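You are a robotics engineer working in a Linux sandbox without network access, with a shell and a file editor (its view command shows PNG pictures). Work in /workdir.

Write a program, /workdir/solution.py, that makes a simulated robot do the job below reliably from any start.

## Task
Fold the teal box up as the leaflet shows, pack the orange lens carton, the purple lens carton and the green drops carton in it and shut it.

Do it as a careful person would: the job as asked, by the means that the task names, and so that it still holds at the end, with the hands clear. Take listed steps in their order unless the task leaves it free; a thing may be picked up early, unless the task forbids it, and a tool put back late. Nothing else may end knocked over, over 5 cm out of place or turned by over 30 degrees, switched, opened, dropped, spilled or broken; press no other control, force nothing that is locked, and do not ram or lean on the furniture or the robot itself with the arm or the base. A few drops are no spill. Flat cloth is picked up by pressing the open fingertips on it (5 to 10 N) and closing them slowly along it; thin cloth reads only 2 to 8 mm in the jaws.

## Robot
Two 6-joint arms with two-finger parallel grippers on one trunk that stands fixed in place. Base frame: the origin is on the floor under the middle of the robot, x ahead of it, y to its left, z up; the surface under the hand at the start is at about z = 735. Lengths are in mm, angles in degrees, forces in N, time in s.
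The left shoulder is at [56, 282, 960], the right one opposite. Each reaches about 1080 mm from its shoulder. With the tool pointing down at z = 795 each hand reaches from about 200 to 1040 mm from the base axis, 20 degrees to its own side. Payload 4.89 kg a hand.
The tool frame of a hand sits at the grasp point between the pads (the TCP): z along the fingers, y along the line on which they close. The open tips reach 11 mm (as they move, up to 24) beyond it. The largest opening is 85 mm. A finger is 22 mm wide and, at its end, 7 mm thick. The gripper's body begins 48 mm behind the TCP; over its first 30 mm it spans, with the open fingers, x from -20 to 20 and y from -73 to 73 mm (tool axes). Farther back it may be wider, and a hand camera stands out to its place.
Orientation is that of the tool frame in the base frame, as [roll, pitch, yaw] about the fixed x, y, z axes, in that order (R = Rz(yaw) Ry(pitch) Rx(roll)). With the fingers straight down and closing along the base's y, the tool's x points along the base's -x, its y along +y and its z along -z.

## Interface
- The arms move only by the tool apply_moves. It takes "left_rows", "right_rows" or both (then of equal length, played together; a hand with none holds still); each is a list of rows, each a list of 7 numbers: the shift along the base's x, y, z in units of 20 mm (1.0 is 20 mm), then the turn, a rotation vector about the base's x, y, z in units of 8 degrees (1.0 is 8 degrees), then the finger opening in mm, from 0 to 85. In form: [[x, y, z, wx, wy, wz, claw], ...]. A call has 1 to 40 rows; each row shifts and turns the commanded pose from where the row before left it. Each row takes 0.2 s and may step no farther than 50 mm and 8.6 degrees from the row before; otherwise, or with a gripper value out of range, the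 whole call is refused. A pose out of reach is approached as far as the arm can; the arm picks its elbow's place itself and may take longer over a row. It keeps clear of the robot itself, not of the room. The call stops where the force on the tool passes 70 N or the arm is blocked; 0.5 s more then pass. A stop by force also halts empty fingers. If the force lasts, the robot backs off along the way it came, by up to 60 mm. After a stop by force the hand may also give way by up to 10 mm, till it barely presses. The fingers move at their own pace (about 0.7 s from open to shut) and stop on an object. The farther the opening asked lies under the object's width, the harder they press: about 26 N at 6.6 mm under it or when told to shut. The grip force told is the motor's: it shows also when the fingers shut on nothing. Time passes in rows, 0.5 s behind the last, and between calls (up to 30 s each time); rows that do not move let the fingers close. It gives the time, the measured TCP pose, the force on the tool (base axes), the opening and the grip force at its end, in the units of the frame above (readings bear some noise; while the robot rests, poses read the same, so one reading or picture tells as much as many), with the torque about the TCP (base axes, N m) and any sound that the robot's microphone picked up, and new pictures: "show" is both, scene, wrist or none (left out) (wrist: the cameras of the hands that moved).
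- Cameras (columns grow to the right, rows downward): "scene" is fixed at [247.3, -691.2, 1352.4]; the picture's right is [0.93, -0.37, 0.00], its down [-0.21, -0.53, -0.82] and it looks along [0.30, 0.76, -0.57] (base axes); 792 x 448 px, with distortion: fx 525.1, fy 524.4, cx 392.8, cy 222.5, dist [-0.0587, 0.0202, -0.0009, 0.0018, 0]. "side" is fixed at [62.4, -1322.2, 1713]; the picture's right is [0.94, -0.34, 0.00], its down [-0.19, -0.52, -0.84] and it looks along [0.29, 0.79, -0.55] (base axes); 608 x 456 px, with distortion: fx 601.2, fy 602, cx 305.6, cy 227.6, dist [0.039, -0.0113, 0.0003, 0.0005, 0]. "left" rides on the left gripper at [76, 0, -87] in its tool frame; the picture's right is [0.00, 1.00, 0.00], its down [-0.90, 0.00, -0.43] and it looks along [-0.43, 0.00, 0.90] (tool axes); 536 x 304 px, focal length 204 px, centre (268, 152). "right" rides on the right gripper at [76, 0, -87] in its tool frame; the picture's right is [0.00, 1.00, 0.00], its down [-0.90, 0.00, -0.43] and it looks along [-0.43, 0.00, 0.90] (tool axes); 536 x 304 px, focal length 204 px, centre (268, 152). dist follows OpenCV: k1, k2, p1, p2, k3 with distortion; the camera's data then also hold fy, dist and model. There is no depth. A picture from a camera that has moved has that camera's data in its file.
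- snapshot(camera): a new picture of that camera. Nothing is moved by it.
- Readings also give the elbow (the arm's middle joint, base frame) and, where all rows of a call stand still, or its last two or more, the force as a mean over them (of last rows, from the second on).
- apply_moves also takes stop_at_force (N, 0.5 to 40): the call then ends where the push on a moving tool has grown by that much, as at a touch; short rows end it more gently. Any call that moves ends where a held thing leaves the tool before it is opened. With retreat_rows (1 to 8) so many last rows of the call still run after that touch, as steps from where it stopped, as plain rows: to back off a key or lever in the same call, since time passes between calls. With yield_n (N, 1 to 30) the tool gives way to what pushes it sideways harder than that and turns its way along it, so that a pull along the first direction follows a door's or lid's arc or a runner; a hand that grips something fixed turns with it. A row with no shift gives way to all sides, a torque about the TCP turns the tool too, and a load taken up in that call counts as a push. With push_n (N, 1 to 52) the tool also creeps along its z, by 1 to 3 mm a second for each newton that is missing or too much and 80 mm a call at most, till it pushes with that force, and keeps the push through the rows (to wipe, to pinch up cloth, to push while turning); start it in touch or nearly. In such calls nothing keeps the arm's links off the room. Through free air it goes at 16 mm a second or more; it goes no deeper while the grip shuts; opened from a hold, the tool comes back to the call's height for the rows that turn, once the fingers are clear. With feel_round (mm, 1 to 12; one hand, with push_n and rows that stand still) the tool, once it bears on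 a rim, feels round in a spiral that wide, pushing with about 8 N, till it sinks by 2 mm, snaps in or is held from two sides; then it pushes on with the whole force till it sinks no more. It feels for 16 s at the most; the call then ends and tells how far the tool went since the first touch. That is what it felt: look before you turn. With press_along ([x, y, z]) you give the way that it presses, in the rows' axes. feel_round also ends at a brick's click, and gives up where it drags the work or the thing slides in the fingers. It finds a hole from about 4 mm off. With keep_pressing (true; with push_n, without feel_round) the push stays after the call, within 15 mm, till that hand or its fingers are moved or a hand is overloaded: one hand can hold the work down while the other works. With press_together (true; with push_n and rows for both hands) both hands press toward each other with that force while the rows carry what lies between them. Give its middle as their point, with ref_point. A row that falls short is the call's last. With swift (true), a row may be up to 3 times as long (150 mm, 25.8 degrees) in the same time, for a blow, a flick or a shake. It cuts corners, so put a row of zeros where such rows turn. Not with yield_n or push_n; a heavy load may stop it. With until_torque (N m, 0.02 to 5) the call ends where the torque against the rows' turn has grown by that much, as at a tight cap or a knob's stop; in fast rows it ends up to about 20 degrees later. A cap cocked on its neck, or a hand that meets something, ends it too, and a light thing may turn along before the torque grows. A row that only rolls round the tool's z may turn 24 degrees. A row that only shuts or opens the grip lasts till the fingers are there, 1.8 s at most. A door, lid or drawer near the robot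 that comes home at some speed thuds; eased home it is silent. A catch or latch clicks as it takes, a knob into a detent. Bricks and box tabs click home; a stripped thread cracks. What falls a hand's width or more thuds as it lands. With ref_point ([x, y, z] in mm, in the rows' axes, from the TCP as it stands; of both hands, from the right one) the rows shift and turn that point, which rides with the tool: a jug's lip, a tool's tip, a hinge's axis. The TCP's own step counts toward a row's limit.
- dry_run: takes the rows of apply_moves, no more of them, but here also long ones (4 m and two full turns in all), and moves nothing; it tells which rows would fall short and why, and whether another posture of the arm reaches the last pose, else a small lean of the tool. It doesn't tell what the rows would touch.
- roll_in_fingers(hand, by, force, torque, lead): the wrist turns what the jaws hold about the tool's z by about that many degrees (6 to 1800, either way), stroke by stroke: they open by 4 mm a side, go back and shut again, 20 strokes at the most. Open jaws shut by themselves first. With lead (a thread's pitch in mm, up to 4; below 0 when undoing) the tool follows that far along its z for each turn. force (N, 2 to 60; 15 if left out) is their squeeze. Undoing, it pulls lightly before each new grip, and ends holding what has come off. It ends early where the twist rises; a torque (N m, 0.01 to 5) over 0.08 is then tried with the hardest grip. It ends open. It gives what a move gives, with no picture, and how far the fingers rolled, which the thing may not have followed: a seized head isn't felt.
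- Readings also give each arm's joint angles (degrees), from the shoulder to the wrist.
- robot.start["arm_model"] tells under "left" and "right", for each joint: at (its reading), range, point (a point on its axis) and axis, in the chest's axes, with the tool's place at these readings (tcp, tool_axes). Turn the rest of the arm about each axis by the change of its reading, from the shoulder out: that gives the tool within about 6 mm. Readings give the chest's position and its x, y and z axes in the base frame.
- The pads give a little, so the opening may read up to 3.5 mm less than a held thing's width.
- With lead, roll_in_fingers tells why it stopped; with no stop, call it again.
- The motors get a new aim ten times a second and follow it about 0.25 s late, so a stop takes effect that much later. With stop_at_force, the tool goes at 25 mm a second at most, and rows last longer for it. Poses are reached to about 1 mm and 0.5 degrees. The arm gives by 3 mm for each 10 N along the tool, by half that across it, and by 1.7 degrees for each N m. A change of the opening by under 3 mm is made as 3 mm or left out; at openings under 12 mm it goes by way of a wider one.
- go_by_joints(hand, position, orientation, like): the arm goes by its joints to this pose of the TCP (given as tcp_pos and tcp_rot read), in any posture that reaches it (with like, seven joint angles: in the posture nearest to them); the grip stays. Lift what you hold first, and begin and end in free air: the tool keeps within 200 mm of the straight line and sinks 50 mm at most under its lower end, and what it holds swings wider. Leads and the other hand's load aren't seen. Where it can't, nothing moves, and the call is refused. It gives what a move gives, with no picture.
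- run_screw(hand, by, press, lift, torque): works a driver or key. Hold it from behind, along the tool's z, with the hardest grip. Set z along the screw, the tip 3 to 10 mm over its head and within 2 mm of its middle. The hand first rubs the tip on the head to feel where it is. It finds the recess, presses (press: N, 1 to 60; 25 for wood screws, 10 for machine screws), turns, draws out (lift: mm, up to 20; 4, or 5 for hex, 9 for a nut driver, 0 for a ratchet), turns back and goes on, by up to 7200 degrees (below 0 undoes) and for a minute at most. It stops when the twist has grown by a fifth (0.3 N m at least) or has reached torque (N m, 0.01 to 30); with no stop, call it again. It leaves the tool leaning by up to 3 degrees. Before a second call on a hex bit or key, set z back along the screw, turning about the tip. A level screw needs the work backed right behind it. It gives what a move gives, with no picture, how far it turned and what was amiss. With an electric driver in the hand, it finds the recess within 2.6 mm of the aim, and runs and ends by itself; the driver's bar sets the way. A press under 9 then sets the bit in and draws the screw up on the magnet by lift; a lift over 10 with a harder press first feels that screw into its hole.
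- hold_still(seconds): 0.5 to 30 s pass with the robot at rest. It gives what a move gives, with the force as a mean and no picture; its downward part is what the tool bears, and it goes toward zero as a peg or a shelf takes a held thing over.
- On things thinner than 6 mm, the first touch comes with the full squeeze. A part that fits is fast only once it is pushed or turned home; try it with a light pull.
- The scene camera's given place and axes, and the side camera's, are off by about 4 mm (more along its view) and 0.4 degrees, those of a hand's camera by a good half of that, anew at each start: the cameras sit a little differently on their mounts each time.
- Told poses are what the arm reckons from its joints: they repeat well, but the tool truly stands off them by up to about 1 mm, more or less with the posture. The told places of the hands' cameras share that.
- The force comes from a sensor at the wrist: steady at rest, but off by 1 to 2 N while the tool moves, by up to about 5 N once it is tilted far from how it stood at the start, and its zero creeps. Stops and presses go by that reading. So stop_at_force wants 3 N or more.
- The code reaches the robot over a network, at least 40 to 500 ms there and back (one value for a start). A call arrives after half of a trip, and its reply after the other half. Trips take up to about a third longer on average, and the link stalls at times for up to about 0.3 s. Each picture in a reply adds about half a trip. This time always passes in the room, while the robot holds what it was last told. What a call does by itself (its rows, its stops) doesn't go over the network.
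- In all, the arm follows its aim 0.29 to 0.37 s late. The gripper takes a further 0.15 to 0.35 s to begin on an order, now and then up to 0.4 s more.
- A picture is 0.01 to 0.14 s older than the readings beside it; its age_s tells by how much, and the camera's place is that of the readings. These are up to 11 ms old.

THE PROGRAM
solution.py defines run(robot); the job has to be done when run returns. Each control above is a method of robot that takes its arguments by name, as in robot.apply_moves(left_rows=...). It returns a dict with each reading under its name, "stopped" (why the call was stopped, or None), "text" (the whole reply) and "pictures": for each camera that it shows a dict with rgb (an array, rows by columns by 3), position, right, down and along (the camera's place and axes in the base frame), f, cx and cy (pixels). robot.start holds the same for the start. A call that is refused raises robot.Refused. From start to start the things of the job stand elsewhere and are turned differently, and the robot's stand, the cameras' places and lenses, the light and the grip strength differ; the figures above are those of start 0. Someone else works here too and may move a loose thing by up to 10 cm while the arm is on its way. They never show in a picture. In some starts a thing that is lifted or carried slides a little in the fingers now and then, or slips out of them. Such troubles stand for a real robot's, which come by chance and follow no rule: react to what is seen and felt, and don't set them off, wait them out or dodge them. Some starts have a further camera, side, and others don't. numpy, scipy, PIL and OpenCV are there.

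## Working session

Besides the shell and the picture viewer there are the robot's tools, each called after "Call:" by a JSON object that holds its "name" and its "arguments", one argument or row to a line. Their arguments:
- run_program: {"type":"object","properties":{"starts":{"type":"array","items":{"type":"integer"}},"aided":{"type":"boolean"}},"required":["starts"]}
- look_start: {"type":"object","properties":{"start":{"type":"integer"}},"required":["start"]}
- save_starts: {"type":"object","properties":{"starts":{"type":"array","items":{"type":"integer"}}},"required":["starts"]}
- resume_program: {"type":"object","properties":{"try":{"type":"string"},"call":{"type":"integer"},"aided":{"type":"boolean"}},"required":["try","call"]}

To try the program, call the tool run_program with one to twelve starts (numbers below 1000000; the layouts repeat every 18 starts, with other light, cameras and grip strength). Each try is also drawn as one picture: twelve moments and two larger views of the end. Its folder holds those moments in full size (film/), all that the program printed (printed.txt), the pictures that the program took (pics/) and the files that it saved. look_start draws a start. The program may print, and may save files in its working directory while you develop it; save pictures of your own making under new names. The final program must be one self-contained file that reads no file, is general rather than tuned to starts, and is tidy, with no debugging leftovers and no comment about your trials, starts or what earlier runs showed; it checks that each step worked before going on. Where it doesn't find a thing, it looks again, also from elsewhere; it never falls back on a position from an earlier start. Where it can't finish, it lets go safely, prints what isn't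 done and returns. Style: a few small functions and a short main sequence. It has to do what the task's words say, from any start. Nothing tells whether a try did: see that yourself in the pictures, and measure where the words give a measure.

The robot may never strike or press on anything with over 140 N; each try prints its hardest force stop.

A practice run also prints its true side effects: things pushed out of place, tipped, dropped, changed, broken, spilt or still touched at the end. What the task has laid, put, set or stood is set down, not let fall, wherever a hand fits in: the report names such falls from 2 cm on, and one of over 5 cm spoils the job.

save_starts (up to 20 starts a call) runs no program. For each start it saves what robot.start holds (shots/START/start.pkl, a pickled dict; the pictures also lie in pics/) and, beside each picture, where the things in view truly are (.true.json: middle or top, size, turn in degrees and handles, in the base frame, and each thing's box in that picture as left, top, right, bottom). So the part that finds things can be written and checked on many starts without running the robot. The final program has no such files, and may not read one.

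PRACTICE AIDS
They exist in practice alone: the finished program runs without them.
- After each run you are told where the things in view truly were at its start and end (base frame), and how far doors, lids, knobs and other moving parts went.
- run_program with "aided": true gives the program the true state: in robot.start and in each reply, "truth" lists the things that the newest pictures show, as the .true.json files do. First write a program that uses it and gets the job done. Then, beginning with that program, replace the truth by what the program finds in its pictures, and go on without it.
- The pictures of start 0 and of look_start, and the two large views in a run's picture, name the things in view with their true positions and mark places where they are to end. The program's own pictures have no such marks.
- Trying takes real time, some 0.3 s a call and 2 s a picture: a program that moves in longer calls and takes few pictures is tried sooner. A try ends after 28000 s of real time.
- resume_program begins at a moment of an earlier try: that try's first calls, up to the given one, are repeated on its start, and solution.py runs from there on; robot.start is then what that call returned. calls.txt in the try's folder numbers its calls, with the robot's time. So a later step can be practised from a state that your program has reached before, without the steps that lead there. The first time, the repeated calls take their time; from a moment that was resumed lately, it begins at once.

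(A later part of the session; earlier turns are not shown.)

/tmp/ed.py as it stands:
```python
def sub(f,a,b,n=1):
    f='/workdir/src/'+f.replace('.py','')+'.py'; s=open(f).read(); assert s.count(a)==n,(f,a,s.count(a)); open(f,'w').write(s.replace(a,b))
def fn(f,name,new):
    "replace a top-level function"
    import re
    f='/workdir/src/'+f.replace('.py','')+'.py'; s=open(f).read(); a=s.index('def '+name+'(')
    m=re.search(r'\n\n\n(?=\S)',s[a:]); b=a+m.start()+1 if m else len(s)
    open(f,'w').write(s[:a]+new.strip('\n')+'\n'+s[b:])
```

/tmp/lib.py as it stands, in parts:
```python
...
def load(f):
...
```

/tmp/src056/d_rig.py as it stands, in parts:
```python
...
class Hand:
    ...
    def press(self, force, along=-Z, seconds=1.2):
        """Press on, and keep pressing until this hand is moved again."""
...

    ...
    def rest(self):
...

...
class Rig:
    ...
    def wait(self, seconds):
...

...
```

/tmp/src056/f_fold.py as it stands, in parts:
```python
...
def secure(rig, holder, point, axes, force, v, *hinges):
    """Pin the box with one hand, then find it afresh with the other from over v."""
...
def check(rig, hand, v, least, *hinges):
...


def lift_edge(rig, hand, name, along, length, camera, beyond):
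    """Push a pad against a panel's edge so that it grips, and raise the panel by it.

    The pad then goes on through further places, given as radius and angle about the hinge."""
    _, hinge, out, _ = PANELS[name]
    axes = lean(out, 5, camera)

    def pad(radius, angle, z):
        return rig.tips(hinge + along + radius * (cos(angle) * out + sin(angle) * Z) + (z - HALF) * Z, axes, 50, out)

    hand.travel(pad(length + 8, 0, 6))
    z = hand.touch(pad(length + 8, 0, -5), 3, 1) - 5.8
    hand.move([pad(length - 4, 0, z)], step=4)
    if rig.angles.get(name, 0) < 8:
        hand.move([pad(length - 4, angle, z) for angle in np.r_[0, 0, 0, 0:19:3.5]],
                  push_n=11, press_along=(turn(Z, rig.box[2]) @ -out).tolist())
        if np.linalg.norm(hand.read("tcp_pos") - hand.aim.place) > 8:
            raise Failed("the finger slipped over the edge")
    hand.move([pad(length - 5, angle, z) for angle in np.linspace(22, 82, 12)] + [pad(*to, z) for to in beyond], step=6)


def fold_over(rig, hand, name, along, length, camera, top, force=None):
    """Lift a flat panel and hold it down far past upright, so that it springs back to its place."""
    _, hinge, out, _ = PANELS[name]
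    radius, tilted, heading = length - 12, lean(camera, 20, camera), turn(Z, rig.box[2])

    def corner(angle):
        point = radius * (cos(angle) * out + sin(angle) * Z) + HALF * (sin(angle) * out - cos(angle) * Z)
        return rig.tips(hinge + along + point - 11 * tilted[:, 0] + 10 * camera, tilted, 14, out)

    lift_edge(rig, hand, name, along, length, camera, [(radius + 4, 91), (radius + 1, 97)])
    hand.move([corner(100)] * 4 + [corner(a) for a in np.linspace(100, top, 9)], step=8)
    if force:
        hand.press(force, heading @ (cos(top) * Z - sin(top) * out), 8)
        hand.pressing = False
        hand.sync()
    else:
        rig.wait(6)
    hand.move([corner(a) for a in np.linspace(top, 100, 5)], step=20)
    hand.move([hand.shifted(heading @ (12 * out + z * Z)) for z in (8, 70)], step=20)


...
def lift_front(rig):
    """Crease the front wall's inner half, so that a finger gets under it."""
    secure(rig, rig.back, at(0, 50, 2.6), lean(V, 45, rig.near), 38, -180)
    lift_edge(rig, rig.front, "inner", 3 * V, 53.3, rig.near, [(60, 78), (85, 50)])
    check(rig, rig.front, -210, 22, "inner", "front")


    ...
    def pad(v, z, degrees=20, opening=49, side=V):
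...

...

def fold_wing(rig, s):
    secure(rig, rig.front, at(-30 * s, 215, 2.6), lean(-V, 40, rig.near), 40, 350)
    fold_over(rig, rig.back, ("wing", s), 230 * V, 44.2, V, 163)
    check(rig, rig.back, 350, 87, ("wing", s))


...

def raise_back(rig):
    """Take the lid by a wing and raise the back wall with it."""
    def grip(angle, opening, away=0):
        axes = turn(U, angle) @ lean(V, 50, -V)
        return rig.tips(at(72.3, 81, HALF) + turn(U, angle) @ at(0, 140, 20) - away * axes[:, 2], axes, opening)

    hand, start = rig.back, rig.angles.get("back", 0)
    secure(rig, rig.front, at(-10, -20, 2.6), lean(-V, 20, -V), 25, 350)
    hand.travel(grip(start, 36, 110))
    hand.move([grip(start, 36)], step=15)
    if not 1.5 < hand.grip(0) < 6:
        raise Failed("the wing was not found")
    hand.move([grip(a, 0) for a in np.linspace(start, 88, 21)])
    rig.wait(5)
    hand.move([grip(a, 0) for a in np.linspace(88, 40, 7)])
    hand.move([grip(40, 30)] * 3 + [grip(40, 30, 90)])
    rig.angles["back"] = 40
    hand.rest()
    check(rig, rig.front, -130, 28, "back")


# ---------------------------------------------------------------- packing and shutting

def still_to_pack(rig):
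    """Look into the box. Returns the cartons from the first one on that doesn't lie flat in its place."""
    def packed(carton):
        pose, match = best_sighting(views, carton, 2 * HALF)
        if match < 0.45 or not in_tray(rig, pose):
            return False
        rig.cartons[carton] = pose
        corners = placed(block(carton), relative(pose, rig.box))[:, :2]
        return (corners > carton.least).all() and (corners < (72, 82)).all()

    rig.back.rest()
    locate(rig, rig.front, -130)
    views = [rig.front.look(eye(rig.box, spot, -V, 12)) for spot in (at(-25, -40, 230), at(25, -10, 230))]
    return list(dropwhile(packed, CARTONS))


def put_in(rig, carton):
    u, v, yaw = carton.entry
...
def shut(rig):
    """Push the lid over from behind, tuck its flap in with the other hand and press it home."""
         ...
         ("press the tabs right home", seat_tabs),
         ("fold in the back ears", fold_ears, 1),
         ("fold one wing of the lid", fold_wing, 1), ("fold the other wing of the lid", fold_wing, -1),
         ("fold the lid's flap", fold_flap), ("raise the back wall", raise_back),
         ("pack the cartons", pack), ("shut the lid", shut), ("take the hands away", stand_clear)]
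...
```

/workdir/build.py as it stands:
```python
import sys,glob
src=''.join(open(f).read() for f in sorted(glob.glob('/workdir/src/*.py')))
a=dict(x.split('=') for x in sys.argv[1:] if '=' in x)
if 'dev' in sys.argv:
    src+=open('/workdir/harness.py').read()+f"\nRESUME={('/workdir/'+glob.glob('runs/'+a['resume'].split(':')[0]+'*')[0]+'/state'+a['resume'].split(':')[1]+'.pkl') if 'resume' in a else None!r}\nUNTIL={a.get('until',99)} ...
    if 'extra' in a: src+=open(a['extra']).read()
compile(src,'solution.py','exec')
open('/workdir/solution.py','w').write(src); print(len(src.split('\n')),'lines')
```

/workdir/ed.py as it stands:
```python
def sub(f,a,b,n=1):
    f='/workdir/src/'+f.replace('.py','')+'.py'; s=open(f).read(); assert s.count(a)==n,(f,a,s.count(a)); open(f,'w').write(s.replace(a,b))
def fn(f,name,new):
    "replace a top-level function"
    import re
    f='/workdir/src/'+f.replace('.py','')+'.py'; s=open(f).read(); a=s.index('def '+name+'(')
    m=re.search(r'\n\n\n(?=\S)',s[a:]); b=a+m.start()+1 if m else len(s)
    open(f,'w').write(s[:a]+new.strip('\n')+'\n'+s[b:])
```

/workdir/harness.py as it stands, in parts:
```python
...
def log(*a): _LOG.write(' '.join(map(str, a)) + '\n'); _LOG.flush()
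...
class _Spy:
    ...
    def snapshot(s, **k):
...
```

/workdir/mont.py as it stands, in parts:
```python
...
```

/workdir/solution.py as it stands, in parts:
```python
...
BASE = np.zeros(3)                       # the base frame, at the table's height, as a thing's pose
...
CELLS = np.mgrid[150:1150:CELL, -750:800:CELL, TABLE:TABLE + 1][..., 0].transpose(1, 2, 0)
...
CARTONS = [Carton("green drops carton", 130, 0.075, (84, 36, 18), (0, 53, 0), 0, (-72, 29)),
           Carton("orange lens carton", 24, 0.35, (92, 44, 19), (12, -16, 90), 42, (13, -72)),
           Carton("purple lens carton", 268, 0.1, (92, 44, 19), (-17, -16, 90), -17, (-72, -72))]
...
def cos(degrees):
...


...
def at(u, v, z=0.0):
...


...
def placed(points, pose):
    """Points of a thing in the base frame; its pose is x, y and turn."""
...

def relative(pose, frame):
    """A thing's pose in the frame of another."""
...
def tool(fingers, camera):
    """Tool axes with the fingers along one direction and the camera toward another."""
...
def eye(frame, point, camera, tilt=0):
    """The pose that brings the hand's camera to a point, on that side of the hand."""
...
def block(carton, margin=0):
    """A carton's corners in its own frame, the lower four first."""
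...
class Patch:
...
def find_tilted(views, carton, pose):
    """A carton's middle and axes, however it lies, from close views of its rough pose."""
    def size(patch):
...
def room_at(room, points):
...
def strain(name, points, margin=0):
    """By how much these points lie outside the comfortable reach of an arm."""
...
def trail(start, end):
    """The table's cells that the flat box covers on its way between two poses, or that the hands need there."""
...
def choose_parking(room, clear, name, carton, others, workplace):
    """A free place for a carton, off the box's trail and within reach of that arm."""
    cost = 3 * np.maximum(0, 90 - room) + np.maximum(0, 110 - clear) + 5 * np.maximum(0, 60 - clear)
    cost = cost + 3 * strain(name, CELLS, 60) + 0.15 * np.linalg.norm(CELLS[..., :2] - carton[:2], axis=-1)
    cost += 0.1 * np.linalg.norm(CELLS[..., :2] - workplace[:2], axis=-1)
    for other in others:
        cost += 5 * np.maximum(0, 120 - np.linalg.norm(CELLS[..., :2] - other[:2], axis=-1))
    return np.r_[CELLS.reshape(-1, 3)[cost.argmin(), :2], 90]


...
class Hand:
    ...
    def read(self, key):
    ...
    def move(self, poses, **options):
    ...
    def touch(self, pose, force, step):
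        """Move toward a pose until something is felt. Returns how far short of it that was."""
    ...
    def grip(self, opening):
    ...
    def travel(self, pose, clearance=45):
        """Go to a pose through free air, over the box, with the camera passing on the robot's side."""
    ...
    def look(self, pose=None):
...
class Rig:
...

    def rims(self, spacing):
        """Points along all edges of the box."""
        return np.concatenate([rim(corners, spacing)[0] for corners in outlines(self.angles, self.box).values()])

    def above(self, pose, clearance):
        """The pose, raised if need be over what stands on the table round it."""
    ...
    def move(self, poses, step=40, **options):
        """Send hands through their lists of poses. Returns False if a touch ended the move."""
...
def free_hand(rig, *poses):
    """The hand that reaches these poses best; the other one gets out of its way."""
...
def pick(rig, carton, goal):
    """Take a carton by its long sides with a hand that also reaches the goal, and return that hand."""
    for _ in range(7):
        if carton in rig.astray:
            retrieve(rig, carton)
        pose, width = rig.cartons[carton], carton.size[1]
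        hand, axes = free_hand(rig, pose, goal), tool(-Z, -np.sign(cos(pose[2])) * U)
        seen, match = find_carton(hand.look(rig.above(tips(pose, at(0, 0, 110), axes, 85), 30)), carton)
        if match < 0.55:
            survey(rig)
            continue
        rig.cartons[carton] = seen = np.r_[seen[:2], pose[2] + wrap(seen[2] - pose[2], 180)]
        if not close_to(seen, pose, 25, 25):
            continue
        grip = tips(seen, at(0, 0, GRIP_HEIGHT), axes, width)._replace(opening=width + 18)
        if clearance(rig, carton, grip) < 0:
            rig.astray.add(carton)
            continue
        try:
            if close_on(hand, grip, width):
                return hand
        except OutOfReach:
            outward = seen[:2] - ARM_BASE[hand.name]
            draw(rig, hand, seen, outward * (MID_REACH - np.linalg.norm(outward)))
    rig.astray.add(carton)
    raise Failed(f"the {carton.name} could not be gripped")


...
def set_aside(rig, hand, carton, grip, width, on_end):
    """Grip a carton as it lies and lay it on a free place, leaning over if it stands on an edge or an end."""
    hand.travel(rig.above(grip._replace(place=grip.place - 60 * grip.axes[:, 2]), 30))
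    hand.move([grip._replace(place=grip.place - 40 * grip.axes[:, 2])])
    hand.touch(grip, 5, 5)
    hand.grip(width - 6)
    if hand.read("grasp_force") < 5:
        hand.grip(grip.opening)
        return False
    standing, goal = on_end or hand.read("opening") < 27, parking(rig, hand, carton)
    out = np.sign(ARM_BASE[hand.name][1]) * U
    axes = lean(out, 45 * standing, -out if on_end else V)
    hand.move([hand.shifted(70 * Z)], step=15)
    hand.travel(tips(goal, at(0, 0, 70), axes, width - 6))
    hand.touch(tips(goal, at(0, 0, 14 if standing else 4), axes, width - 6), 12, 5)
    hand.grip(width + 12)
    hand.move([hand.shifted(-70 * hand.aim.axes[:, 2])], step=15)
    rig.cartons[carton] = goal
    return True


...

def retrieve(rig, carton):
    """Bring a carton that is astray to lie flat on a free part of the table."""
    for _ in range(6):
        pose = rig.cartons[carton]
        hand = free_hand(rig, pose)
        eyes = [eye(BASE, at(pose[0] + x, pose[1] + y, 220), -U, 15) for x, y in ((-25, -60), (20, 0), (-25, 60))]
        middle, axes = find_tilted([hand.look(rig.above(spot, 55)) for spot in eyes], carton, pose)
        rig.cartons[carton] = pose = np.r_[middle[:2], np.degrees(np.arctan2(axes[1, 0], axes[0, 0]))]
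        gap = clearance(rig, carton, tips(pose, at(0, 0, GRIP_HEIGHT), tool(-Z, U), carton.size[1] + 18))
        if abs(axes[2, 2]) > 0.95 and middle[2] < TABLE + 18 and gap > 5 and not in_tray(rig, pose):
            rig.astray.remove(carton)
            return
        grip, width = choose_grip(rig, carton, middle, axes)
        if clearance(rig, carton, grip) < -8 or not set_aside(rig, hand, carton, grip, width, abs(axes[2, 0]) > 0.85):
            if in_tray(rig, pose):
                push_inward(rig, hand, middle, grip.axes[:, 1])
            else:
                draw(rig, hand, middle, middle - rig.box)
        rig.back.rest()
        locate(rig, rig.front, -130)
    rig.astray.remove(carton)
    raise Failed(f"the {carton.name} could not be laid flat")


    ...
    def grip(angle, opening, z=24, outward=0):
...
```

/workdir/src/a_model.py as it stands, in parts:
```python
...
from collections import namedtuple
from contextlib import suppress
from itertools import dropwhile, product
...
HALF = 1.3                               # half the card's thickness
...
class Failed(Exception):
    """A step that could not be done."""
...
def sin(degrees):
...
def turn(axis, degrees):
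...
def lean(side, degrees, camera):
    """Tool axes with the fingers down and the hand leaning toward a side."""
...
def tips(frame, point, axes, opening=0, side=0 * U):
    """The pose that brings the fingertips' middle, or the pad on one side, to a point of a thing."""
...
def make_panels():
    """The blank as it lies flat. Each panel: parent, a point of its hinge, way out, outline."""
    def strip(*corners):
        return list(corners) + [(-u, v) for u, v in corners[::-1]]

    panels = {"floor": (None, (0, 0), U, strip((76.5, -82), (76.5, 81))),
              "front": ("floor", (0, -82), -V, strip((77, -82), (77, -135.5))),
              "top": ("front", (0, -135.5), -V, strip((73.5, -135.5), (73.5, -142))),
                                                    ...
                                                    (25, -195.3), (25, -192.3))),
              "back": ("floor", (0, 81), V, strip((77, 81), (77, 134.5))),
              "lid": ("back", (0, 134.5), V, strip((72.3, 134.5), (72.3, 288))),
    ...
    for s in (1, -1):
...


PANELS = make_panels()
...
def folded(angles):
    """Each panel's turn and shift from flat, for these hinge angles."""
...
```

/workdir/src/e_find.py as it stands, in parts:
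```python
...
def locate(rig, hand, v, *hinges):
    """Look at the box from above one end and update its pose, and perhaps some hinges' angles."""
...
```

View /workdir/v/leaf.png

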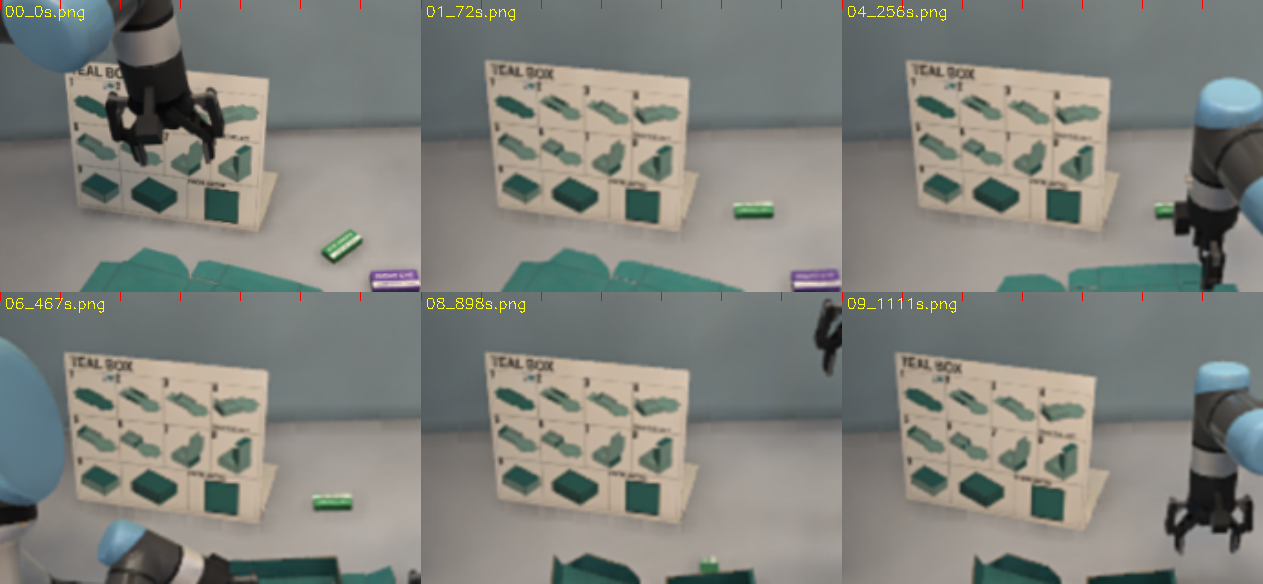

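```bash
cd /workdir; sed -n 365,432p runs/058_start9/log.txt | grep -v "fit_box\|survey\|carton [gop] " | sed -E 's/head pan.*//; s/ (BW|LF|FW|IW|L[BFLS][EW]?|R[BFLS][EW]?|WT|LID)=[-0-9]+//g; s/\[[0-9., -]+\] [-0-9.]+ o.*(g\[.*)/\1/' | cut -c1-120 | head -42
```

```text
301 t901 travel<retrieve:883 r[122.8 -84.6 106.7] F[-0.3  1.   0.8] g84.8 e1.0  
302 SNAP right g[555, -13, 771]0^44
303 t904 travel<retrieve:883 r[172.1 -27.5 105.5] F[-0.3  0.7  0.2] g84.8 e0.6  
304 SNAP right g[555, -13, 771]0^44
305 t906 travel<retrieve:883 r[130.2  34.6 106.7] F[-0.1  1.5  0.2] g84.8 e0.7  
306 SNAP right g[555, -13, 771]0^44
      find_tilted [555.7 -11.  770.5] yaw -0 tilt 43 pitch -43 21.3s
      choose_grip [555.7 -10.9 787.1] fingers [   0.   -1. -100.] w36 clear 18.1 0.2s
307 t930 travel<set_aside:832 r[108.7  -2.4  90.8] F[0.4 0.3 0.3] g46.0 e0.8  
308 t931 set_aside:833 r[107.8  -2.4  70.9] F[0.1 0.6 0.5] g46.0 e0.3  
309 t934 touch<set_aside:834 r[107.9  -2.4  31. ] F[ 0.3  1.2 -0.1] g46.0 e0.6  
310 t936 grip<set_aside:835 r[107.9  -2.3  29.7] F[-0.   1.1  2.7] g35.6/19 e0.7  
      choose_parking [745. -80.  90.] 0.0s
311 t938 set_aside:842 r[107.3  -2.6 100. ] F[ 0.4  0.6 -1. ] g35.6/19 e1.1  
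312 t941 travel<set_aside:843 r[293.2 -82.7  69.8] F[-0.5  1.4  0. ] g35.6/19 e0.8  
313 t944 touch<set_aside:844 r[293.  -82.3  29.2] F[0.3 0.1 0.9] g35.6/19 e24.7 TOUCH 
314 t946 grip<set_aside:845 r[293.  -82.4  31.2] F[0.  0.3 0.3] g48.4 e0.3  
315 t948 set_aside:846 r[292.7 -83.4 101.4] F[0.2 0.8 0. ] g48.8 e0.6  
316 t950 travel<rest:556 l[ 23.7 538.8 259.8] F[ 0.8  1.  -0.8] g85.2 e0.3  
317 t955 travel<locate:675 r[  1.3 -53.7 152.5] F[ 1.2  0.6 -0.4] g85.2 e1.4  
318 SNAP right g[731, -80, 744]0
319 t959 travel<rest:556 l[ 28.1 538.7 259.8] F[ 1.5  1.5 -0.9] g85.2 e0.4  
320 t965 travel<retrieve:883 r[ 316.1 -144.7  106. ] F[-0.8  0.8  0.4] g85.2 e0.4  
321 SNAP right g[731, -80, 744]0
322 t967 travel<retrieve:883 r[364.7 -87.2 106.6] F[-0.6  1.   0.4] g85.2 e0.4  
323 SNAP right g[731, -80, 744]0
324 t970 travel<retrieve:883 r[323.5 -24.8 106.4] F[-0.3  1.  -0.1] g85.2 e0.4  
325 SNAP right g[731, -80, 744]0
      find_tilted [731.7 -78.3 744.6] yaw -0 tilt 0 pitch 0 13.0s
326 t985 travel<rest:556 l[ 27.9 538.9 260. ] F[1.3 1.9 0.3] g85.2 e0.2  
327 t990 travel<locate:675 r[  0.  -53.9 151.6] F[0.3 0.3 0.3] g85.2 e1.0  
328 SNAP right g[731, -80, 744]0
329 t995 travel<still_to_pack:1151 r[-25.1  14.4 119.2] F[-0.4  0.   0.2] g85.2 e0.4  
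330 SNAP right g[731, -80, 744]0
331 t997 travel<still_to_pack:1151 r[ 24.7  43.6 118.4] F[-0.3  0.5  0.1] g85.2 e0.8  
332 SNAP right g[731, -80, 744]0
      still_to_pack ['g', 'o', 'p'] 5.0s
333 t1002 travel<rest:556 l[ 28.4 538.5 259.9] F[ 1.5  1.  -0.4] g85.2 e0.6  
334 t1007 travel<pick:763 r[283.3 -80.3 110.6] F[0.1 0.8 0. ] g85.2 e0.8  
335 SNAP right g[731, -80, 744]0
336 t1010 close_on:748 r[284.8 -80.4  36.7] F[0.1 0.7 0.3] g54.4 e0.9  
337 t1012 touch<close_on:749 r[284.7 -80.9   7. ] F[0.1 0.3 0.7] g54.4 e0.7  
```

```bash
cd /workdir; python3 - <<'E'
exec(open('/workdir/ed.py').read())
sub('c_place','3 * np.maximum(0, 90 - room) +','3 * np.maximum(0, 90 - room) + np.maximum(0, 140 - room) +')
sub('c_place','''    cost = 3 * np.maximum(0, 90 - room) + np.maximum(0, 140 - room) + np.maximum(0, 110 - clear) + 5 * np.maximum(0, 60 - clear)
    cost = cost + 3 * strain(name, CELLS, 60) + 0.15 * np.linalg.norm(CELLS[..., :2] - carton[:2], axis=-1)
''','''    cost = 3 * strain(name, CELLS, 60) + 0.15 * np.linalg.norm(CELLS[..., :2] - carton[:2], axis=-1)
    cost += np.maximum(0, 140 - room) + 3 * np.maximum(0, 100 - room)
    cost += np.maximum(0, 110 - clear) + 5 * np.maximum(0, 60 - clear)
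''')
sub('e_find','''        pose, width = rig.cartons[carton], carton.size[1]
        hand, axes = free_hand(rig, pose, goal), tool(-Z, -np.sign(cos(pose[2])) * U)
''','''        pose, width = rig.cartons[carton], carton.size[1]
        ends = [end for end in (U, -U) if end[0] * cos(pose[2]) < 0.3]
        axes = tool(-Z, max(ends, key=lambda end: rig.room_for([placed(80 * end, pose)])))
        hand = free_hand(rig, pose, goal)
''')
sub('d_rig','''    def rims(self, spacing):''','''    def room_for(self, points):
        """The least distance from these points to anything that is not part of the job."""
        return room_at(self.room, np.array([points])).min()

    def rims(self, spacing):''')
sub('e_find','''    hand.travel(rig.above(grip._replace(place=grip.place - 60 * grip.axes[:, 2]), 30))
    hand.move([grip._replace(place=grip.place - 40 * grip.axes[:, 2])])
    hand.touch(grip, 5, 5)
    hand.grip(width - 6)
''','''    try:
        hand.travel(rig.above(grip._replace(place=grip.place - 60 * grip.axes[:, 2]), 30))
        hand.move([grip._replace(place=grip.place - 40 * grip.axes[:, 2])])
        hand.touch(grip, 5, 5)
    except OutOfReach:
        return False
    hand.grip(width - 6)
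''')
sub('e_find','''        pose = rig.cartons[carton]
        hand = free_hand(rig, pose)
        eyes = [eye(BASE, at(pose[0] + x, pose[1] + y, 220), -U, 15) for x, y in ((-25, -60), (20, 0), (-25, 60))]
        middle, axes = find_tilted([hand.look(rig.above(spot, 55)) for spot in eyes], carton, pose)
''','''        hand = free_hand(rig, rig.cartons[carton])
        middle, axes = inspect(rig, hand, carton)
''')
sub('e_find','''def retrieve(rig, carton):''','''def inspect(rig, hand, carton):
    """A carton's middle and axes, however it lies, from three close looks where there is room for the hand."""
    pose, spots = rig.cartons[carton], ((-25, -60), (20, 0), (-25, 60))
    choices = [[eye(BASE, at(pose[0] + x + back, pose[1] + y + aside, 220), -U, 15) for x, y in spots]
               for back, aside in product((0, -60), (0, -50, 50))]
    eyes = max(choices, key=lambda eyes: min(100, rig.room_for([spot.place for spot in eyes])))
    return find_tilted([hand.look(rig.above(spot, 55)) for spot in eyes], carton, pose)


def retrieve(rig, carton):''')
E
python3 build.py; cat > /tmp/park.py <<'E'
import pickle,glob,json,re,sys
exec(open('/workdir/solution.py').read())
done={}
for d in sorted(glob.glob('/workdir/runs/0[45]*_start*')):
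    n=int(d.split('start')[-1])%18
    fs=sorted(glob.glob(d+'/state*.pkl'),key=lambda f:int(f.split('state')[-1][:-4]))
    if len(fs)>1:
        S=pickle.load(open(fs[1],'rb'))
        if S['room'] is not None: done[n]=S
for n,S in sorted(done.items()):
    T={}
    for f in glob.glob(f'/workdir/shots/{n}/pics/*.true.json'):
        t=json.load(open(f)); 
        for i in (t if isinstance(t,list) else t.get('things',t)): T[i['name']]=i
    box=np.r_[T['teal box']['centre'][:2],T['teal box']['yaw']]; L=T.get('box leaflet')
    poses={c:np.r_[T[c.name]['centre'][:2],T[c.name]['yaw']] for c in CARTONS}
    clear=trail(box,S['workplace']); out=[]
    for c in CARTONS:
        if room_at(clear,placed(block(c),poses[c])[None]).min()<20:
            name=min(S['roles'],key=lambda h:strain(h,poses[c]))
            g=choose_parking(S['room'],clear,name,poses[c],[p for k,p in poses.items() if k!=c],S['workplace']); poses[c]=g; tag='*'
        else: g=poses[c]; tag=' '
        dl=-1
        if L:
            r=relative(g,np.r_[L['centre'][:2],L['yaw']]); dl=np.hypot(*np.maximum(0,abs(r[:2])-np.array(L['size'][:2])/2))
        out.append(f"{c.name[0]}{tag}({g[0]:.0f},{g[1]:.0f}) leaf{dl:.0f} room{room_at(S['room'],g[None,None])[0,0]:.0f} clr{room_at(clear,g[None,None])[0,0]:.0f}")
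    print(n,S['workplace'][:2],' | '.join(out))
E
python3 /tmp/park.py
```

```text
1280 lines
0 [450. -30.] g*(725,-230) leaf135 room140 clr110 | o*(450,-390) leaf443 room195 clr110 | p*(570,-390) leaf356 room315 clr110
1 [490. -30.] g*(535,-390) leaf-1 room235 clr110 | o*(755,-335) leaf-1 room141 clr113 | p*(450,-475) leaf-1 room150 clr195
2 [460. -30.] g*(460,-390) leaf349 room205 clr110 | o*(580,-390) leaf265 room271 clr110 | p*(440,-510) leaf447 room185 clr230
3 [410. -40.] g*(450,-455) leaf424 room245 clr165 | o (508,-350) leaf304 room284 clr60 | p*(685,-305) leaf211 room144 clr113
4 [ 440. -150.] g*(715,-95) leaf148 room140 clr110 | o*(715,-215) leaf268 room240 clr110 | p*(715,-335) leaf388 room202 clr110
5 [490. -30.] g*(455,-435) leaf-1 room141 clr155 | o (530,-340) leaf-1 room40 clr60 | p*(640,-390) leaf-1 room155 clr110
6 [480. -30.] g*(755,-250) leaf-1 room143 clr110 | o*(500,-390) leaf-1 room250 clr110 | p*(620,-390) leaf-1 room283 clr110
7 [460. -30.] g*(735,-180) leaf139 room140 clr110 | o*(450,-390) leaf474 room195 clr110 | p*(570,-390) leaf401 room315 clr110
8 [ 440. -120.] g*(715,-115) leaf287 room213 clr110 | o*(715,5) leaf167 room160 clr110 | p*(715,-235) leaf407 room271 clr110
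9 [470. -30.] g*(745,-140) leaf168 room141 clr110 | o*(450,-390) leaf498 room195 clr110 | p*(570,-390) leaf451 room315 clr110
10 [460. -50.] g*(735,-155) leaf-1 room140 clr110 | o*(450,-410) leaf-1 room250 clr110 | p*(570,-410) leaf-1 room343 clr110
11 [490. -30.] g*(765,-160) leaf140 room140 clr110 | o*(450,-390) leaf500 room150 clr110 | p*(765,-280) leaf259 room228 clr110
12 [480. -30.] g*(755,-215) leaf189 room160 clr110 | o*(450,-390) leaf474 room195 clr110 | p*(570,-390) leaf410 room315 clr110
13 [477. -25.] g*(450,-385) leaf-1 room200 clr110 | o*(750,-200) leaf-1 room140 clr110 | p*(570,-385) leaf-1 room320 clr110
14 [480. -30.] g*(755,-45) leaf175 room145 clr110 | o*(450,-390) leaf579 room150 clr110 | p*(755,-165) leaf294 room205 clr110
15 [490. -30.] g*(485,-390) leaf-1 room185 clr110 | o*(765,-235) leaf-1 room143 clr110 | p*(605,-390) leaf-1 room305 clr110
16 [490. -30.] g*(765,-145) leaf188 room140 clr110 | o*(450,-390) leaf529 room150 clr110 | p*(570,-390) leaf479 room270 clr110
17 [690.  70.] g*(695,520) leaf-1 room140 clr110 | o*(775,610) leaf-1 room140 clr190 | p*(730,-425) leaf-1 room142 clr110
```

```bash
cd /workdir; ls v | grep -i leaf; ls pics | head
```

```text
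leaf.png
```

```bash
cd /workdir; ls v | tr '\n' ' ' | head -c 1500; echo; ls runs | head -5; ls runs/001*/pics | tr '\n' ' ' | head -c 800
```

```text
a.png b.png c.png leaf.png r_001_left.png r_002_left.png r_003_left.png r_004_left.png r_007_left.png r_008_left.png r_010_left.png r_011_left.png r_012_left.png r_014_left.png r_015_left.png s67.png 
002_start2
003_start2
004_start2
005_start2
006_start2ls: cannot access 'runs/001*/pics': No such file or directory
```

```bash
cd /workdir; ls runs/002_start2/pics | grep png | tr '\n' ' '; python3 mont.py v/a.png 2 1.2 v/r_001_left.png v/r_002_left.png v/r_003_left.png v/r_004_left.png
```

```text
000_left.png 000_right.png 000_scene.png 000_side.png 001_left.png 002_left.png 003_left.png 004_left.png 007_left.png 008_left.png 010_left.png 011_left.png 012_left.png 014_left.png 015_left.png 
```

View /workdir/v/a.png

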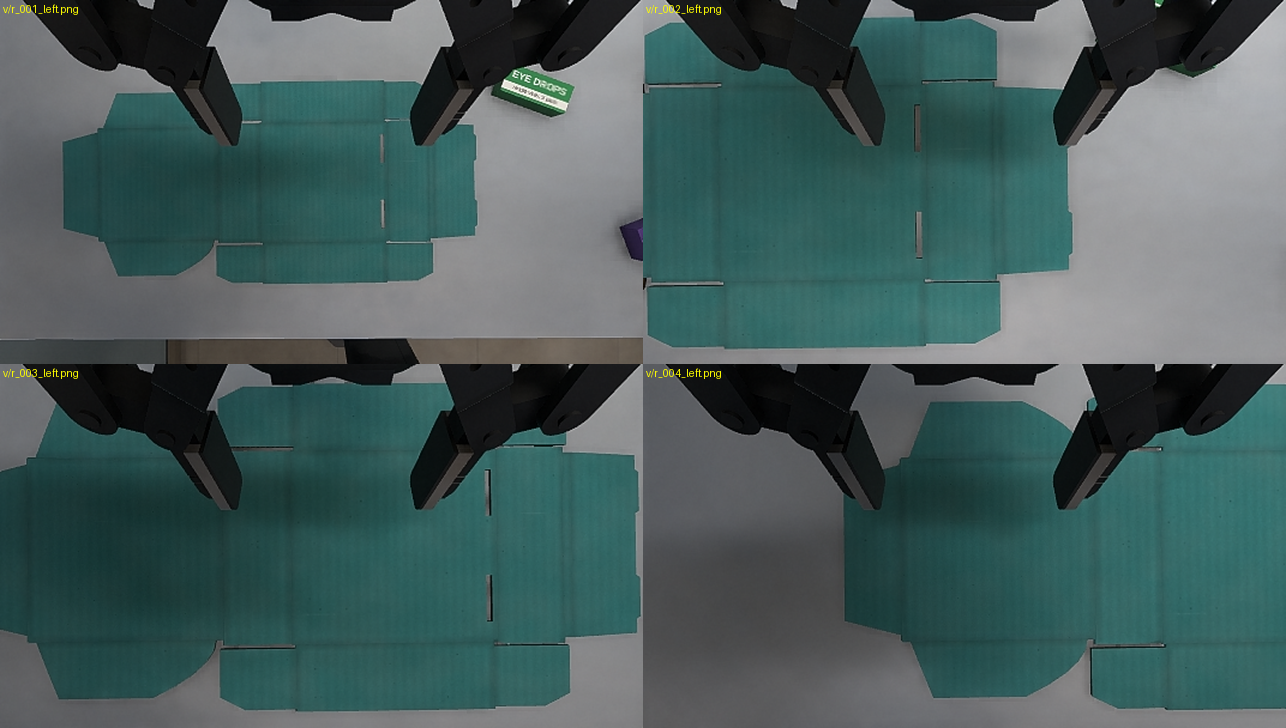

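```bash
cd /workdir; python3 mont.py v/a.png 2 1.3 v/r_010_left.png v/r_012_left.png v/r_014_left.png v/r_015_left.png
```

```text
(no output)
```

View /workdir/v/a.png

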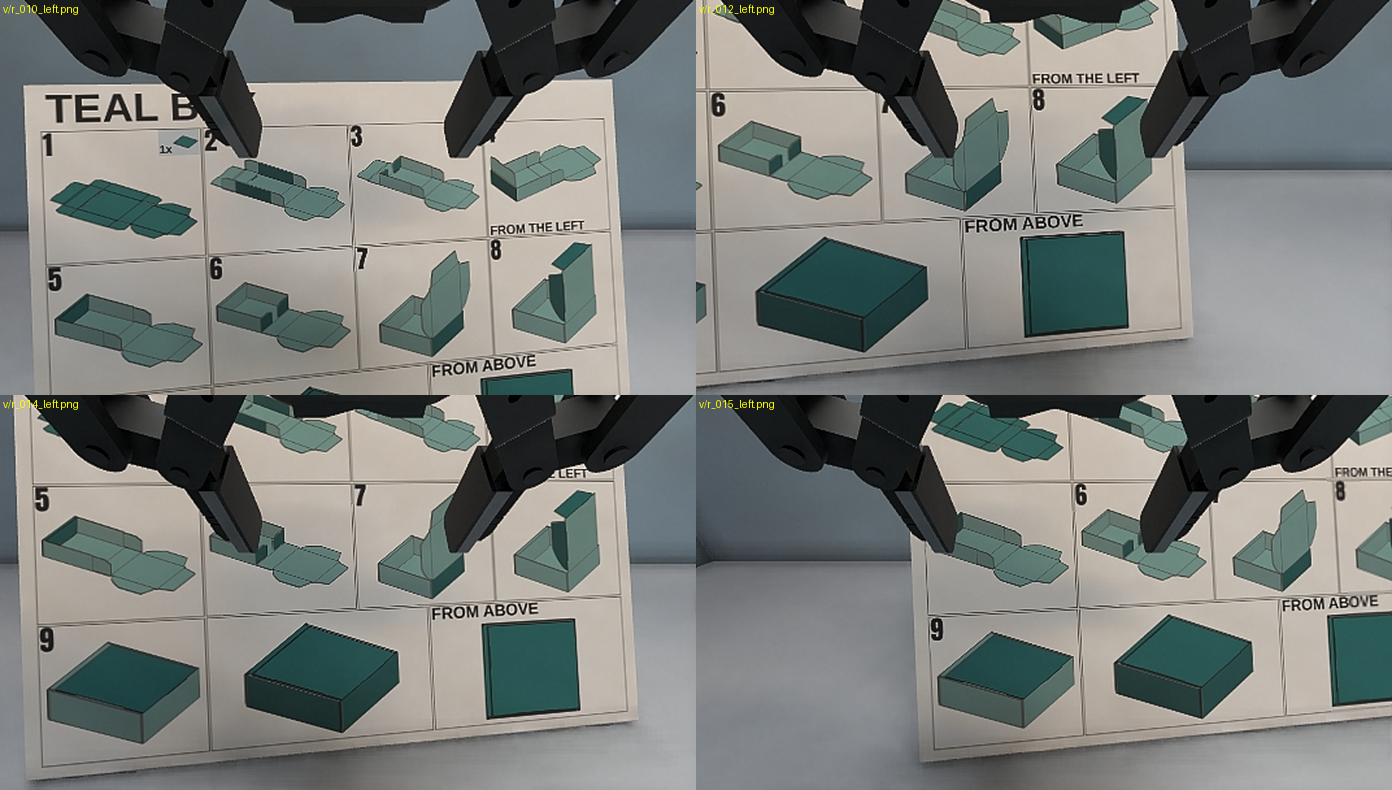

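```bash
cd /workdir; rm -rf /tmp/src058; cp -r src /tmp/src058; python3 - <<'E'
exec(open('/workdir/ed.py').read())
sub('a_model','from contextlib import suppress','from contextlib import contextmanager, suppress')
sub('a_model','"floor": (None, (0, 0), U, strip','"floor": (None, (0, 81), -V, strip')
sub('a_model','"back": ("floor", (0, 81), V','"back": (None, (0, 81), V')
sub('a_model','"""The blank as it lies flat. Each panel: parent, a point of its hinge, way out, outline."""',
 '''"""The blank as it lies flat. Each panel: parent, a point of its hinge, way out, outline.

    The floor and the back wall have no parent: their angles are those to the table."""''')
fn('f_fold','pin','''
def press_on(rig, hand, point, axes, force):
    """From just over a point of the box, set shut fingertips down on it and hold it down on the table."""
    if not 2 < hand.touch(rig.tips(point - 6 * Z, axes), 5, 10) < 14:
        raise Failed("the box was not felt where it had been seen")
    hand.press(force)


def pin(rig, hand, point, axes, force):
    hand.travel(rig.tips(at(*point[:2], 70), axes))
    press_on(rig, hand, point, axes, force)
''')
sub('f_fold','def lift_edge(rig, hand, name, along, length, camera, beyond):','def lift_edge(rig, hand, name, along, length, camera, top, *beyond):')
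sub('f_fold','''    hand.move([pad(length - 5, angle, z) for angle in np.linspace(22, 82, 12)] + [pad(*to, z) for to in beyond], step=6)''',
'''    hand.move([pad(length - 5, angle, z) for angle in np.arange(22, top + 1, 60 / 11)]
              + [pad(*to, z) for to in beyond], step=6)''')
sub('f_fold','camera, [(radius + 4, 91), (radius + 1, 97)])','camera, 82, (radius + 4, 91), (radius + 1, 97))')
sub('f_fold','rig.near, [(60, 78), (85, 50)])','rig.near, 82, (60, 78), (85, 50))')
s=open('/workdir/src/f_fold.py').read()
a=s.index('def fold_wing('); b=s.index('# ---------------------------------------------------------------- packing')
s=s[:a]+'''def raise_back(rig):
    """Lift the lid's end by its edge, pinch it and raise the back wall with it."""
    def grip(back, flap, lid=0, opening=0, radius=28):
        rotation, shift = folded({"back": back, "lid": lid, "flap": flap})["flap"]
        point = rotation @ at(0, 288 + radius, 0 if opening else HALF) + shift
        return rig.tips(point, rotation @ tool(-V, rig.near), opening, -rotation @ Z)

    secure(rig, rig.front, at(0, -20, 2.6), lean(-V, 25, -V), 35, 400, "back")
    hand, start = rig.back, rig.angles["back"]
    bend = max(0, 45 - start)
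    if start < 4:
        lift_edge(rig, hand, "flap", 0 * U, 44, rig.near, 45)
        hand.move([grip(start, bend, 0, 50, 38)])
    else:
        under = [rig.tips(at(0, 81 + radius * cos(start), max(2, radius * sin(start) - 12)),
                          lean(V, 90 - start - bend, rig.near), 50, V) for radius in (275, 240)]
        hand.travel(under[0])
        hand.move(under, step=10)
    hand.move([grip(start, bend, 0, opening) for opening in (50, *range(50, 10, -4), 0, 0, 0, 0, 0)], step=4)
    if not 1.5 < hand.read("opening") < 6:
        raise Failed("the lid's end was not caught")
    hand.move([grip(a, np.interp(a, (start, start + 30), (bend, -12)), np.interp(a, (start, start + 30), (0, 12)))
               for a in np.linspace(start, 88, 30)])
    rig.wait(5)
    hand.move([grip(a, (40 - a) / 4, (a - 40) / 4) for a in np.linspace(88, 40, 9)])
    hand.move([grip(40, 0, 0, 14)] * 4 + [grip(40, 0, 0, 14, 100)])
    rig.angles["back"] = 40
    hand.rest()
    check(rig, rig.front, -130, 28, "back")


@contextmanager
def lid_down(rig, u, v):
    """Hold the lid flat on the table while a part of it is folded. The tray rears up meanwhile."""
    hand, axes, slope = rig.front, lean(-V, 40, rig.near), rig.angles["back"]
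    arc = [rig.tips(at(u, 81, HALF) + turn(U, angle) @ at(0, v - 81, 4), axes)
           for angle in np.linspace(slope + 15, 4, 14)]
    hand.travel(arc[0])
    try:
        rig.angles.update(back=0, floor=30)
        hand.move(arc)
        press_on(rig, hand, at(u, v, 2.6), axes, 40)
        locate(rig, rig.back, 350, "floor", "flap")
        yield
    finally:
        rig.back.rest()
        rig.angles.update(back=slope, floor=0)
        hand.pressing = False
        hand.move(arc[::-1])
    locate(rig, hand, -130, "back")


def fold_wing(rig, s):
    with lid_down(rig, -30 * s, 215):
        fold_over(rig, rig.back, ("wing", s), 230 * V, 44.2, V, 163)
        check(rig, rig.back, 350, 87, ("wing", s))


def fold_flap(rig):
    """The flap is only half folded: its spring against the front wall is what keeps the lid shut."""
    with lid_down(rig, 0, 180):
        fold_over(rig, rig.back, "flap", 0 * U, 44, rig.near, 101)
        check(rig, rig.back, 370, 45, "flap")


'''+s[b:]
s=s.replace('''("fold in the back ears", fold_ears, 1),
''','''("fold in the back ears", fold_ears, 1), ("raise the back wall", raise_back),
''').replace('''("fold the lid's flap", fold_flap), ("raise the back wall", raise_back),''','''("fold the lid's flap", fold_flap),''')
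open('/workdir/src/f_fold.py','w').write(s)
E
grep "===== 8" runs/058_start5/log.txt; cat > dev4.py <<'E'

LIMIT = 1000
WATCH = ('raise_back', 'lift_edge', 'lid_down', 'press_on')
def attempt(rig, what, step, *arguments):
    try:
        step(rig, *arguments); return True
    except (Failed, rig.robot.Refused) as trouble:
        print(f"Could not {what}: {trouble}"); return False
E
```

```text
===== 8 fold one wing of the lid state 183
```

```bash
cd /workdir; python3 build.py dev resume=058_start5:183 until=12 extra=dev4.py
```

```text
1417 lines
```

Call:
{"name": "resume_program", "arguments": {
  "try": "058_start5",
  "call": 183,
  "aided": true
}}

```text
start 5: the program ran to its end; ended at 583 s after 14 calls; force stops 0; side effects: parcel is still touched; parcel flap is still touched; picture: runs/059_start5/film.png
truly, at the start (base frame, mm): teal box middle [606.0, 109.0, 736.0], turned -9.0 degrees; orange lens carton middle [530.0, -340.0, 744.0], turned -175.0 degrees; teal box inside top [606.0, 111.0, 738.0], turned -9.0 degrees; purple lens carton middle [346.0, -192.0, 744.0], turned 86.0 degrees; green drops carton middle [446.0, -219.0, 744.0], turned 165.0 degrees; teal box back wall middle [622.0, 216.0, 736.0], turned to -0.0 degrees (shut 90.0, open 0.0); teal box left back ear middle [520.0, 231.0, 736.0], turned to 0.0 degrees (shut 90.0, open 0.0); teal box left side middle [504.0, 124.0, 736.0], turned to -0.0 degrees (shut 90.0, open 0.0); teal box right back ear middle [723.0, 200.0, 736.0], turned to 0.0 degrees (shut 90.0, open 0.0); teal box lid middle [637.0, 318.0, 736.0], turned to 0.0 degrees (shut 90.0, open 0.0); teal box right side middle [708.0, 94.0, 736.0], turned to -0.0 degrees (shut 90.0,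 open 0.0); teal box left lid wing middle [546.0, 335.0, 736.0], turned to 0.0 degrees (shut 90.0, open 0.0); teal box right lid wing middle [729.0, 308.0, 736.0], turned to 0.0 degrees (shut 90.0, open 0.0); teal box front wall middle [590.0, 2.0, 736.0], turned to -0.0 degrees (shut 90.0, open 0.0); teal box left front ear middle [488.0, 18.0, 736.0], turned to -0.0 degrees (shut 90.0, open 0.0); teal box wall top middle [585.0, -28.0, 736.0], turned to -0.0 degrees (shut 90.0, open 0.0)
truly, at the end (base frame, mm): teal box middle [500.0, -35.0, 736.0], turned -1.0 degrees; orange lens carton middle [530.0, -340.0, 744.0], turned -175.0 degrees; teal box inside top [500.0, -33.0, 738.0], turned -1.0 degrees; purple lens carton middle [645.0, -394.0, 744.0], turned 91.0 degrees; green drops carton middle [450.0, -433.0, 744.0], turned -90.0 degrees; teal box inner wall middle [499.0, -109.0, 763.0], turned to 87.9 degrees (shut 90.0, open 0.0); teal box lid flap middle [503.0, 271.0, 749.0], turned to 36.2 degrees (shut 90.0, open 0.0); teal box front wall middle [499.0, -116.0, 763.0], turned to 89.5 degrees (shut 90.0, open 0.0); teal box wall top middle [499.0, -113.0, 789.0], turned to 91.3 degrees (shut 90.0, open 0.0); teal box left front ear middle [451.0, -112.0, 763.0], turned to 89.6 degrees (shut 90.0, open 0.0); teal box right front ear middle [546.0, -114.0, 763.0], turned to 89.6 degrees (shut 90.0, open 0.0); teal box left side middle [423.0, -34.0, 763.0], turned to 89.5 degrees (shut 90.0, open 0.0); teal box right side middle [576.0, -35.0, 763.0], turned to 89.5 degrees (shut 90.0, open 0.0); teal box left back ear middle [453.0, 45.0, 763.0], turned to 88.7 degrees (shut 90.0, open 0.0); teal box right back ear middle [548.0, 44.0, 763.0], turned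 to 87.9 degrees (shut 90.0, open 0.0); teal box lid middle [502.0, 177.0, 736.0], turned to -0.1 degrees (shut 90.0, open 0.0)
truly, parts that move: teal box back wall turns from 90 (shut) to 0 (open) degrees: -0 at the start, -1 to 0.8 on the way, 0.1 at the end; teal box left back ear turns from 90 (shut) to 0 (open) degrees: 0 at the start, -23.4 to 151.4 on the way, 88.7 at the end; teal box left side turns from 90 (shut) to 0 (open) degrees: -0 at the start, -0 to 145.1 on the way, 89.5 at the end; teal box right back ear turns from 90 (shut) to 0 (open) degrees: 0 at the start, -25.9 to 150.3 on the way, 87.9 at the end; teal box lid turns from 90 (shut) to 0 (open) degrees: 0 at the start, -0.9 to 2.1 on the way, -0.1 at the end; teal box right side turns from 90 (shut) to 0 (open) degrees: -0 at the start, -0 to 145.8 on the way, 89.5 at the end; teal box left lid wing turns from 90 (shut) to 0 (open) degrees: 0 at the start, 0 to 0 on the way, 0 at the end; teal box right lid wing turns from 90 (shut) to 0 (open) degrees: 0 at the start, 0 to 0 on the way, 0 at the end
Could not raise the back wall: the lid's end was not caught
Not done: raise the back wall
```

```bash
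cd /workdir; cat > lg.sh <<'E'
sed -E 's/head pan.*//; s/ (FW|IW|L[BFS][E]|R[BFS][E]|[LR]S|WT)=[-0-9]+//g; s/ [opg]\[[-0-9, ]+\][-0-9^]+//g' runs/$1*/log.txt | cut -c1-${2:-150}
E
bash lg.sh 059; ls runs/059_start5/pics | grep png | tail -4
```

```text
===== 8 raise the back wall state 183
184 t548 travel<secure:971 l[  0.4 324.  152.9] F[-0.1 -0.3  0.1] g85.1 e0.5 
185 t550 lift_off<pin:962 r[ -1.6 -73.6  76.6] F[-0.   0.3 -0.7] g0.0/35 e11.4 
186 t555 travel<pin:962 r[ -0.3 -20.4  70.1] F[-0.   0.6 -0.1] g0.0/35 e0.4 
187 t558 touch<press_on:956 r[ -0.2 -20.3   7.6] F[ 0.3 -0.3  0.5] g0.0/33 e11.0 TOUCH
          > [498.0, -31.0, 736.0] -1.0
188 t561 press<press_on:958 r[ -0.1 -20.2   7.1] F[-7.3 -1.7 33.7] g0.0/33 e0.6 
          > [498.0, -31.0, 736.0] -1.0
189 t562 travel<locate:682 l[  0.2 324.  153. ] F[-0.2 -0.   0.2] g85.1 e0.4 
190 SNAP left [498.0, -31.0, 736.0] 0.0
      fit_box [498.  -30.7  -0.5] q0.99 back=0.1 0.9s
191 t568 travel<lift_edge:995 l[ -0.  314.1   8.1] F[-0.3 -0.3  0.1] g50.6 e0.9 
192 t570 touch<lift_edge:996 l[ -0.4 315.6   3.2] F[-0.4  0.1  0.2] g50.6 e5.9 TOUCH
          > [498.0, -31.0, 736.0] 0.0
193 t572 lift_edge:997 l[  0.4 306.1   2.9] F[-1.  11.6  1.4] g51.5/6 e3.0 
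          > [498.0, -31.0, 736.0] 0.0
194 t575 lift_edge:999 l[  0.9 305.2  14.1] F[-1.2 10.4 -0.3] g51.5/6 e4.1 
          > [499.0, -31.0, 736.0] -1.0 LID=2 LF=5
195 t577 lift_edge:1003 l[  1.2 295.3  30.8] F[-1.2 11.4  4.7] g51.8/7 e4.3 
          > [499.0, -31.0, 736.0] -1.0 LF=39
196 t578 raise_back:1139 l[  1.2 303.3  47.1] F[-2.8 10.5  2.6] g51.2/4 e5.4 
          > [499.0, -31.0, 736.0] -1.0 LF=38
197 t583 raise_back:1145 l[  2.9 319.2  27.9] F[-2.2 29.5 17.6] g0.0/33 e13.5 
          > [500.0, -35.0, 736.0] -1.0 LF=36
### Could not raise the back wall: the lid's end was not caught
### Not done: raise the back wall
232_scene.png
233_scene.png
234_scene.png
235_scene.png
```

```bash
cd /workdir; cat > dev5.py <<'E'

LIMIT = 1000
WATCH = ('raise_back', 'lift_edge')
def lift_edge(rig, hand, name, along, length, camera, top, *beyond):
    _, hinge, out, _ = PANELS[name]
    axes = lean(out, 5, camera)
    def pad(radius, angle, z):
        return rig.tips(hinge + along + radius * (cos(angle) * out + sin(angle) * Z) + (z - HALF) * Z, axes, 50, out)
    hand.travel(pad(length + 8, 0, 6))
    z = hand.touch(pad(length + 8, 0, -5), 3, 1) - 5.8
    log('z', z)
    hand.move([pad(length - 4, 0, z)], step=4)
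    hand.move([pad(length - 4, angle, z) for angle in np.r_[0, 0, 0, 0:19:3.5]], push_n=11, press_along=(turn(Z, rig.box[2]) @ -out).tolist())
    for angle in np.arange(22, 83, 60 / 11):
        hand.move([pad(length - 5, angle, z)], step=6)
        if 40 < angle < 70: rig.robot.snapshot(camera=hand.name)
    raise RuntimeError('stop')
E
python3 build.py dev resume=058_start5:183 until=12 extra=dev5.py
```

```text
1426 lines
```

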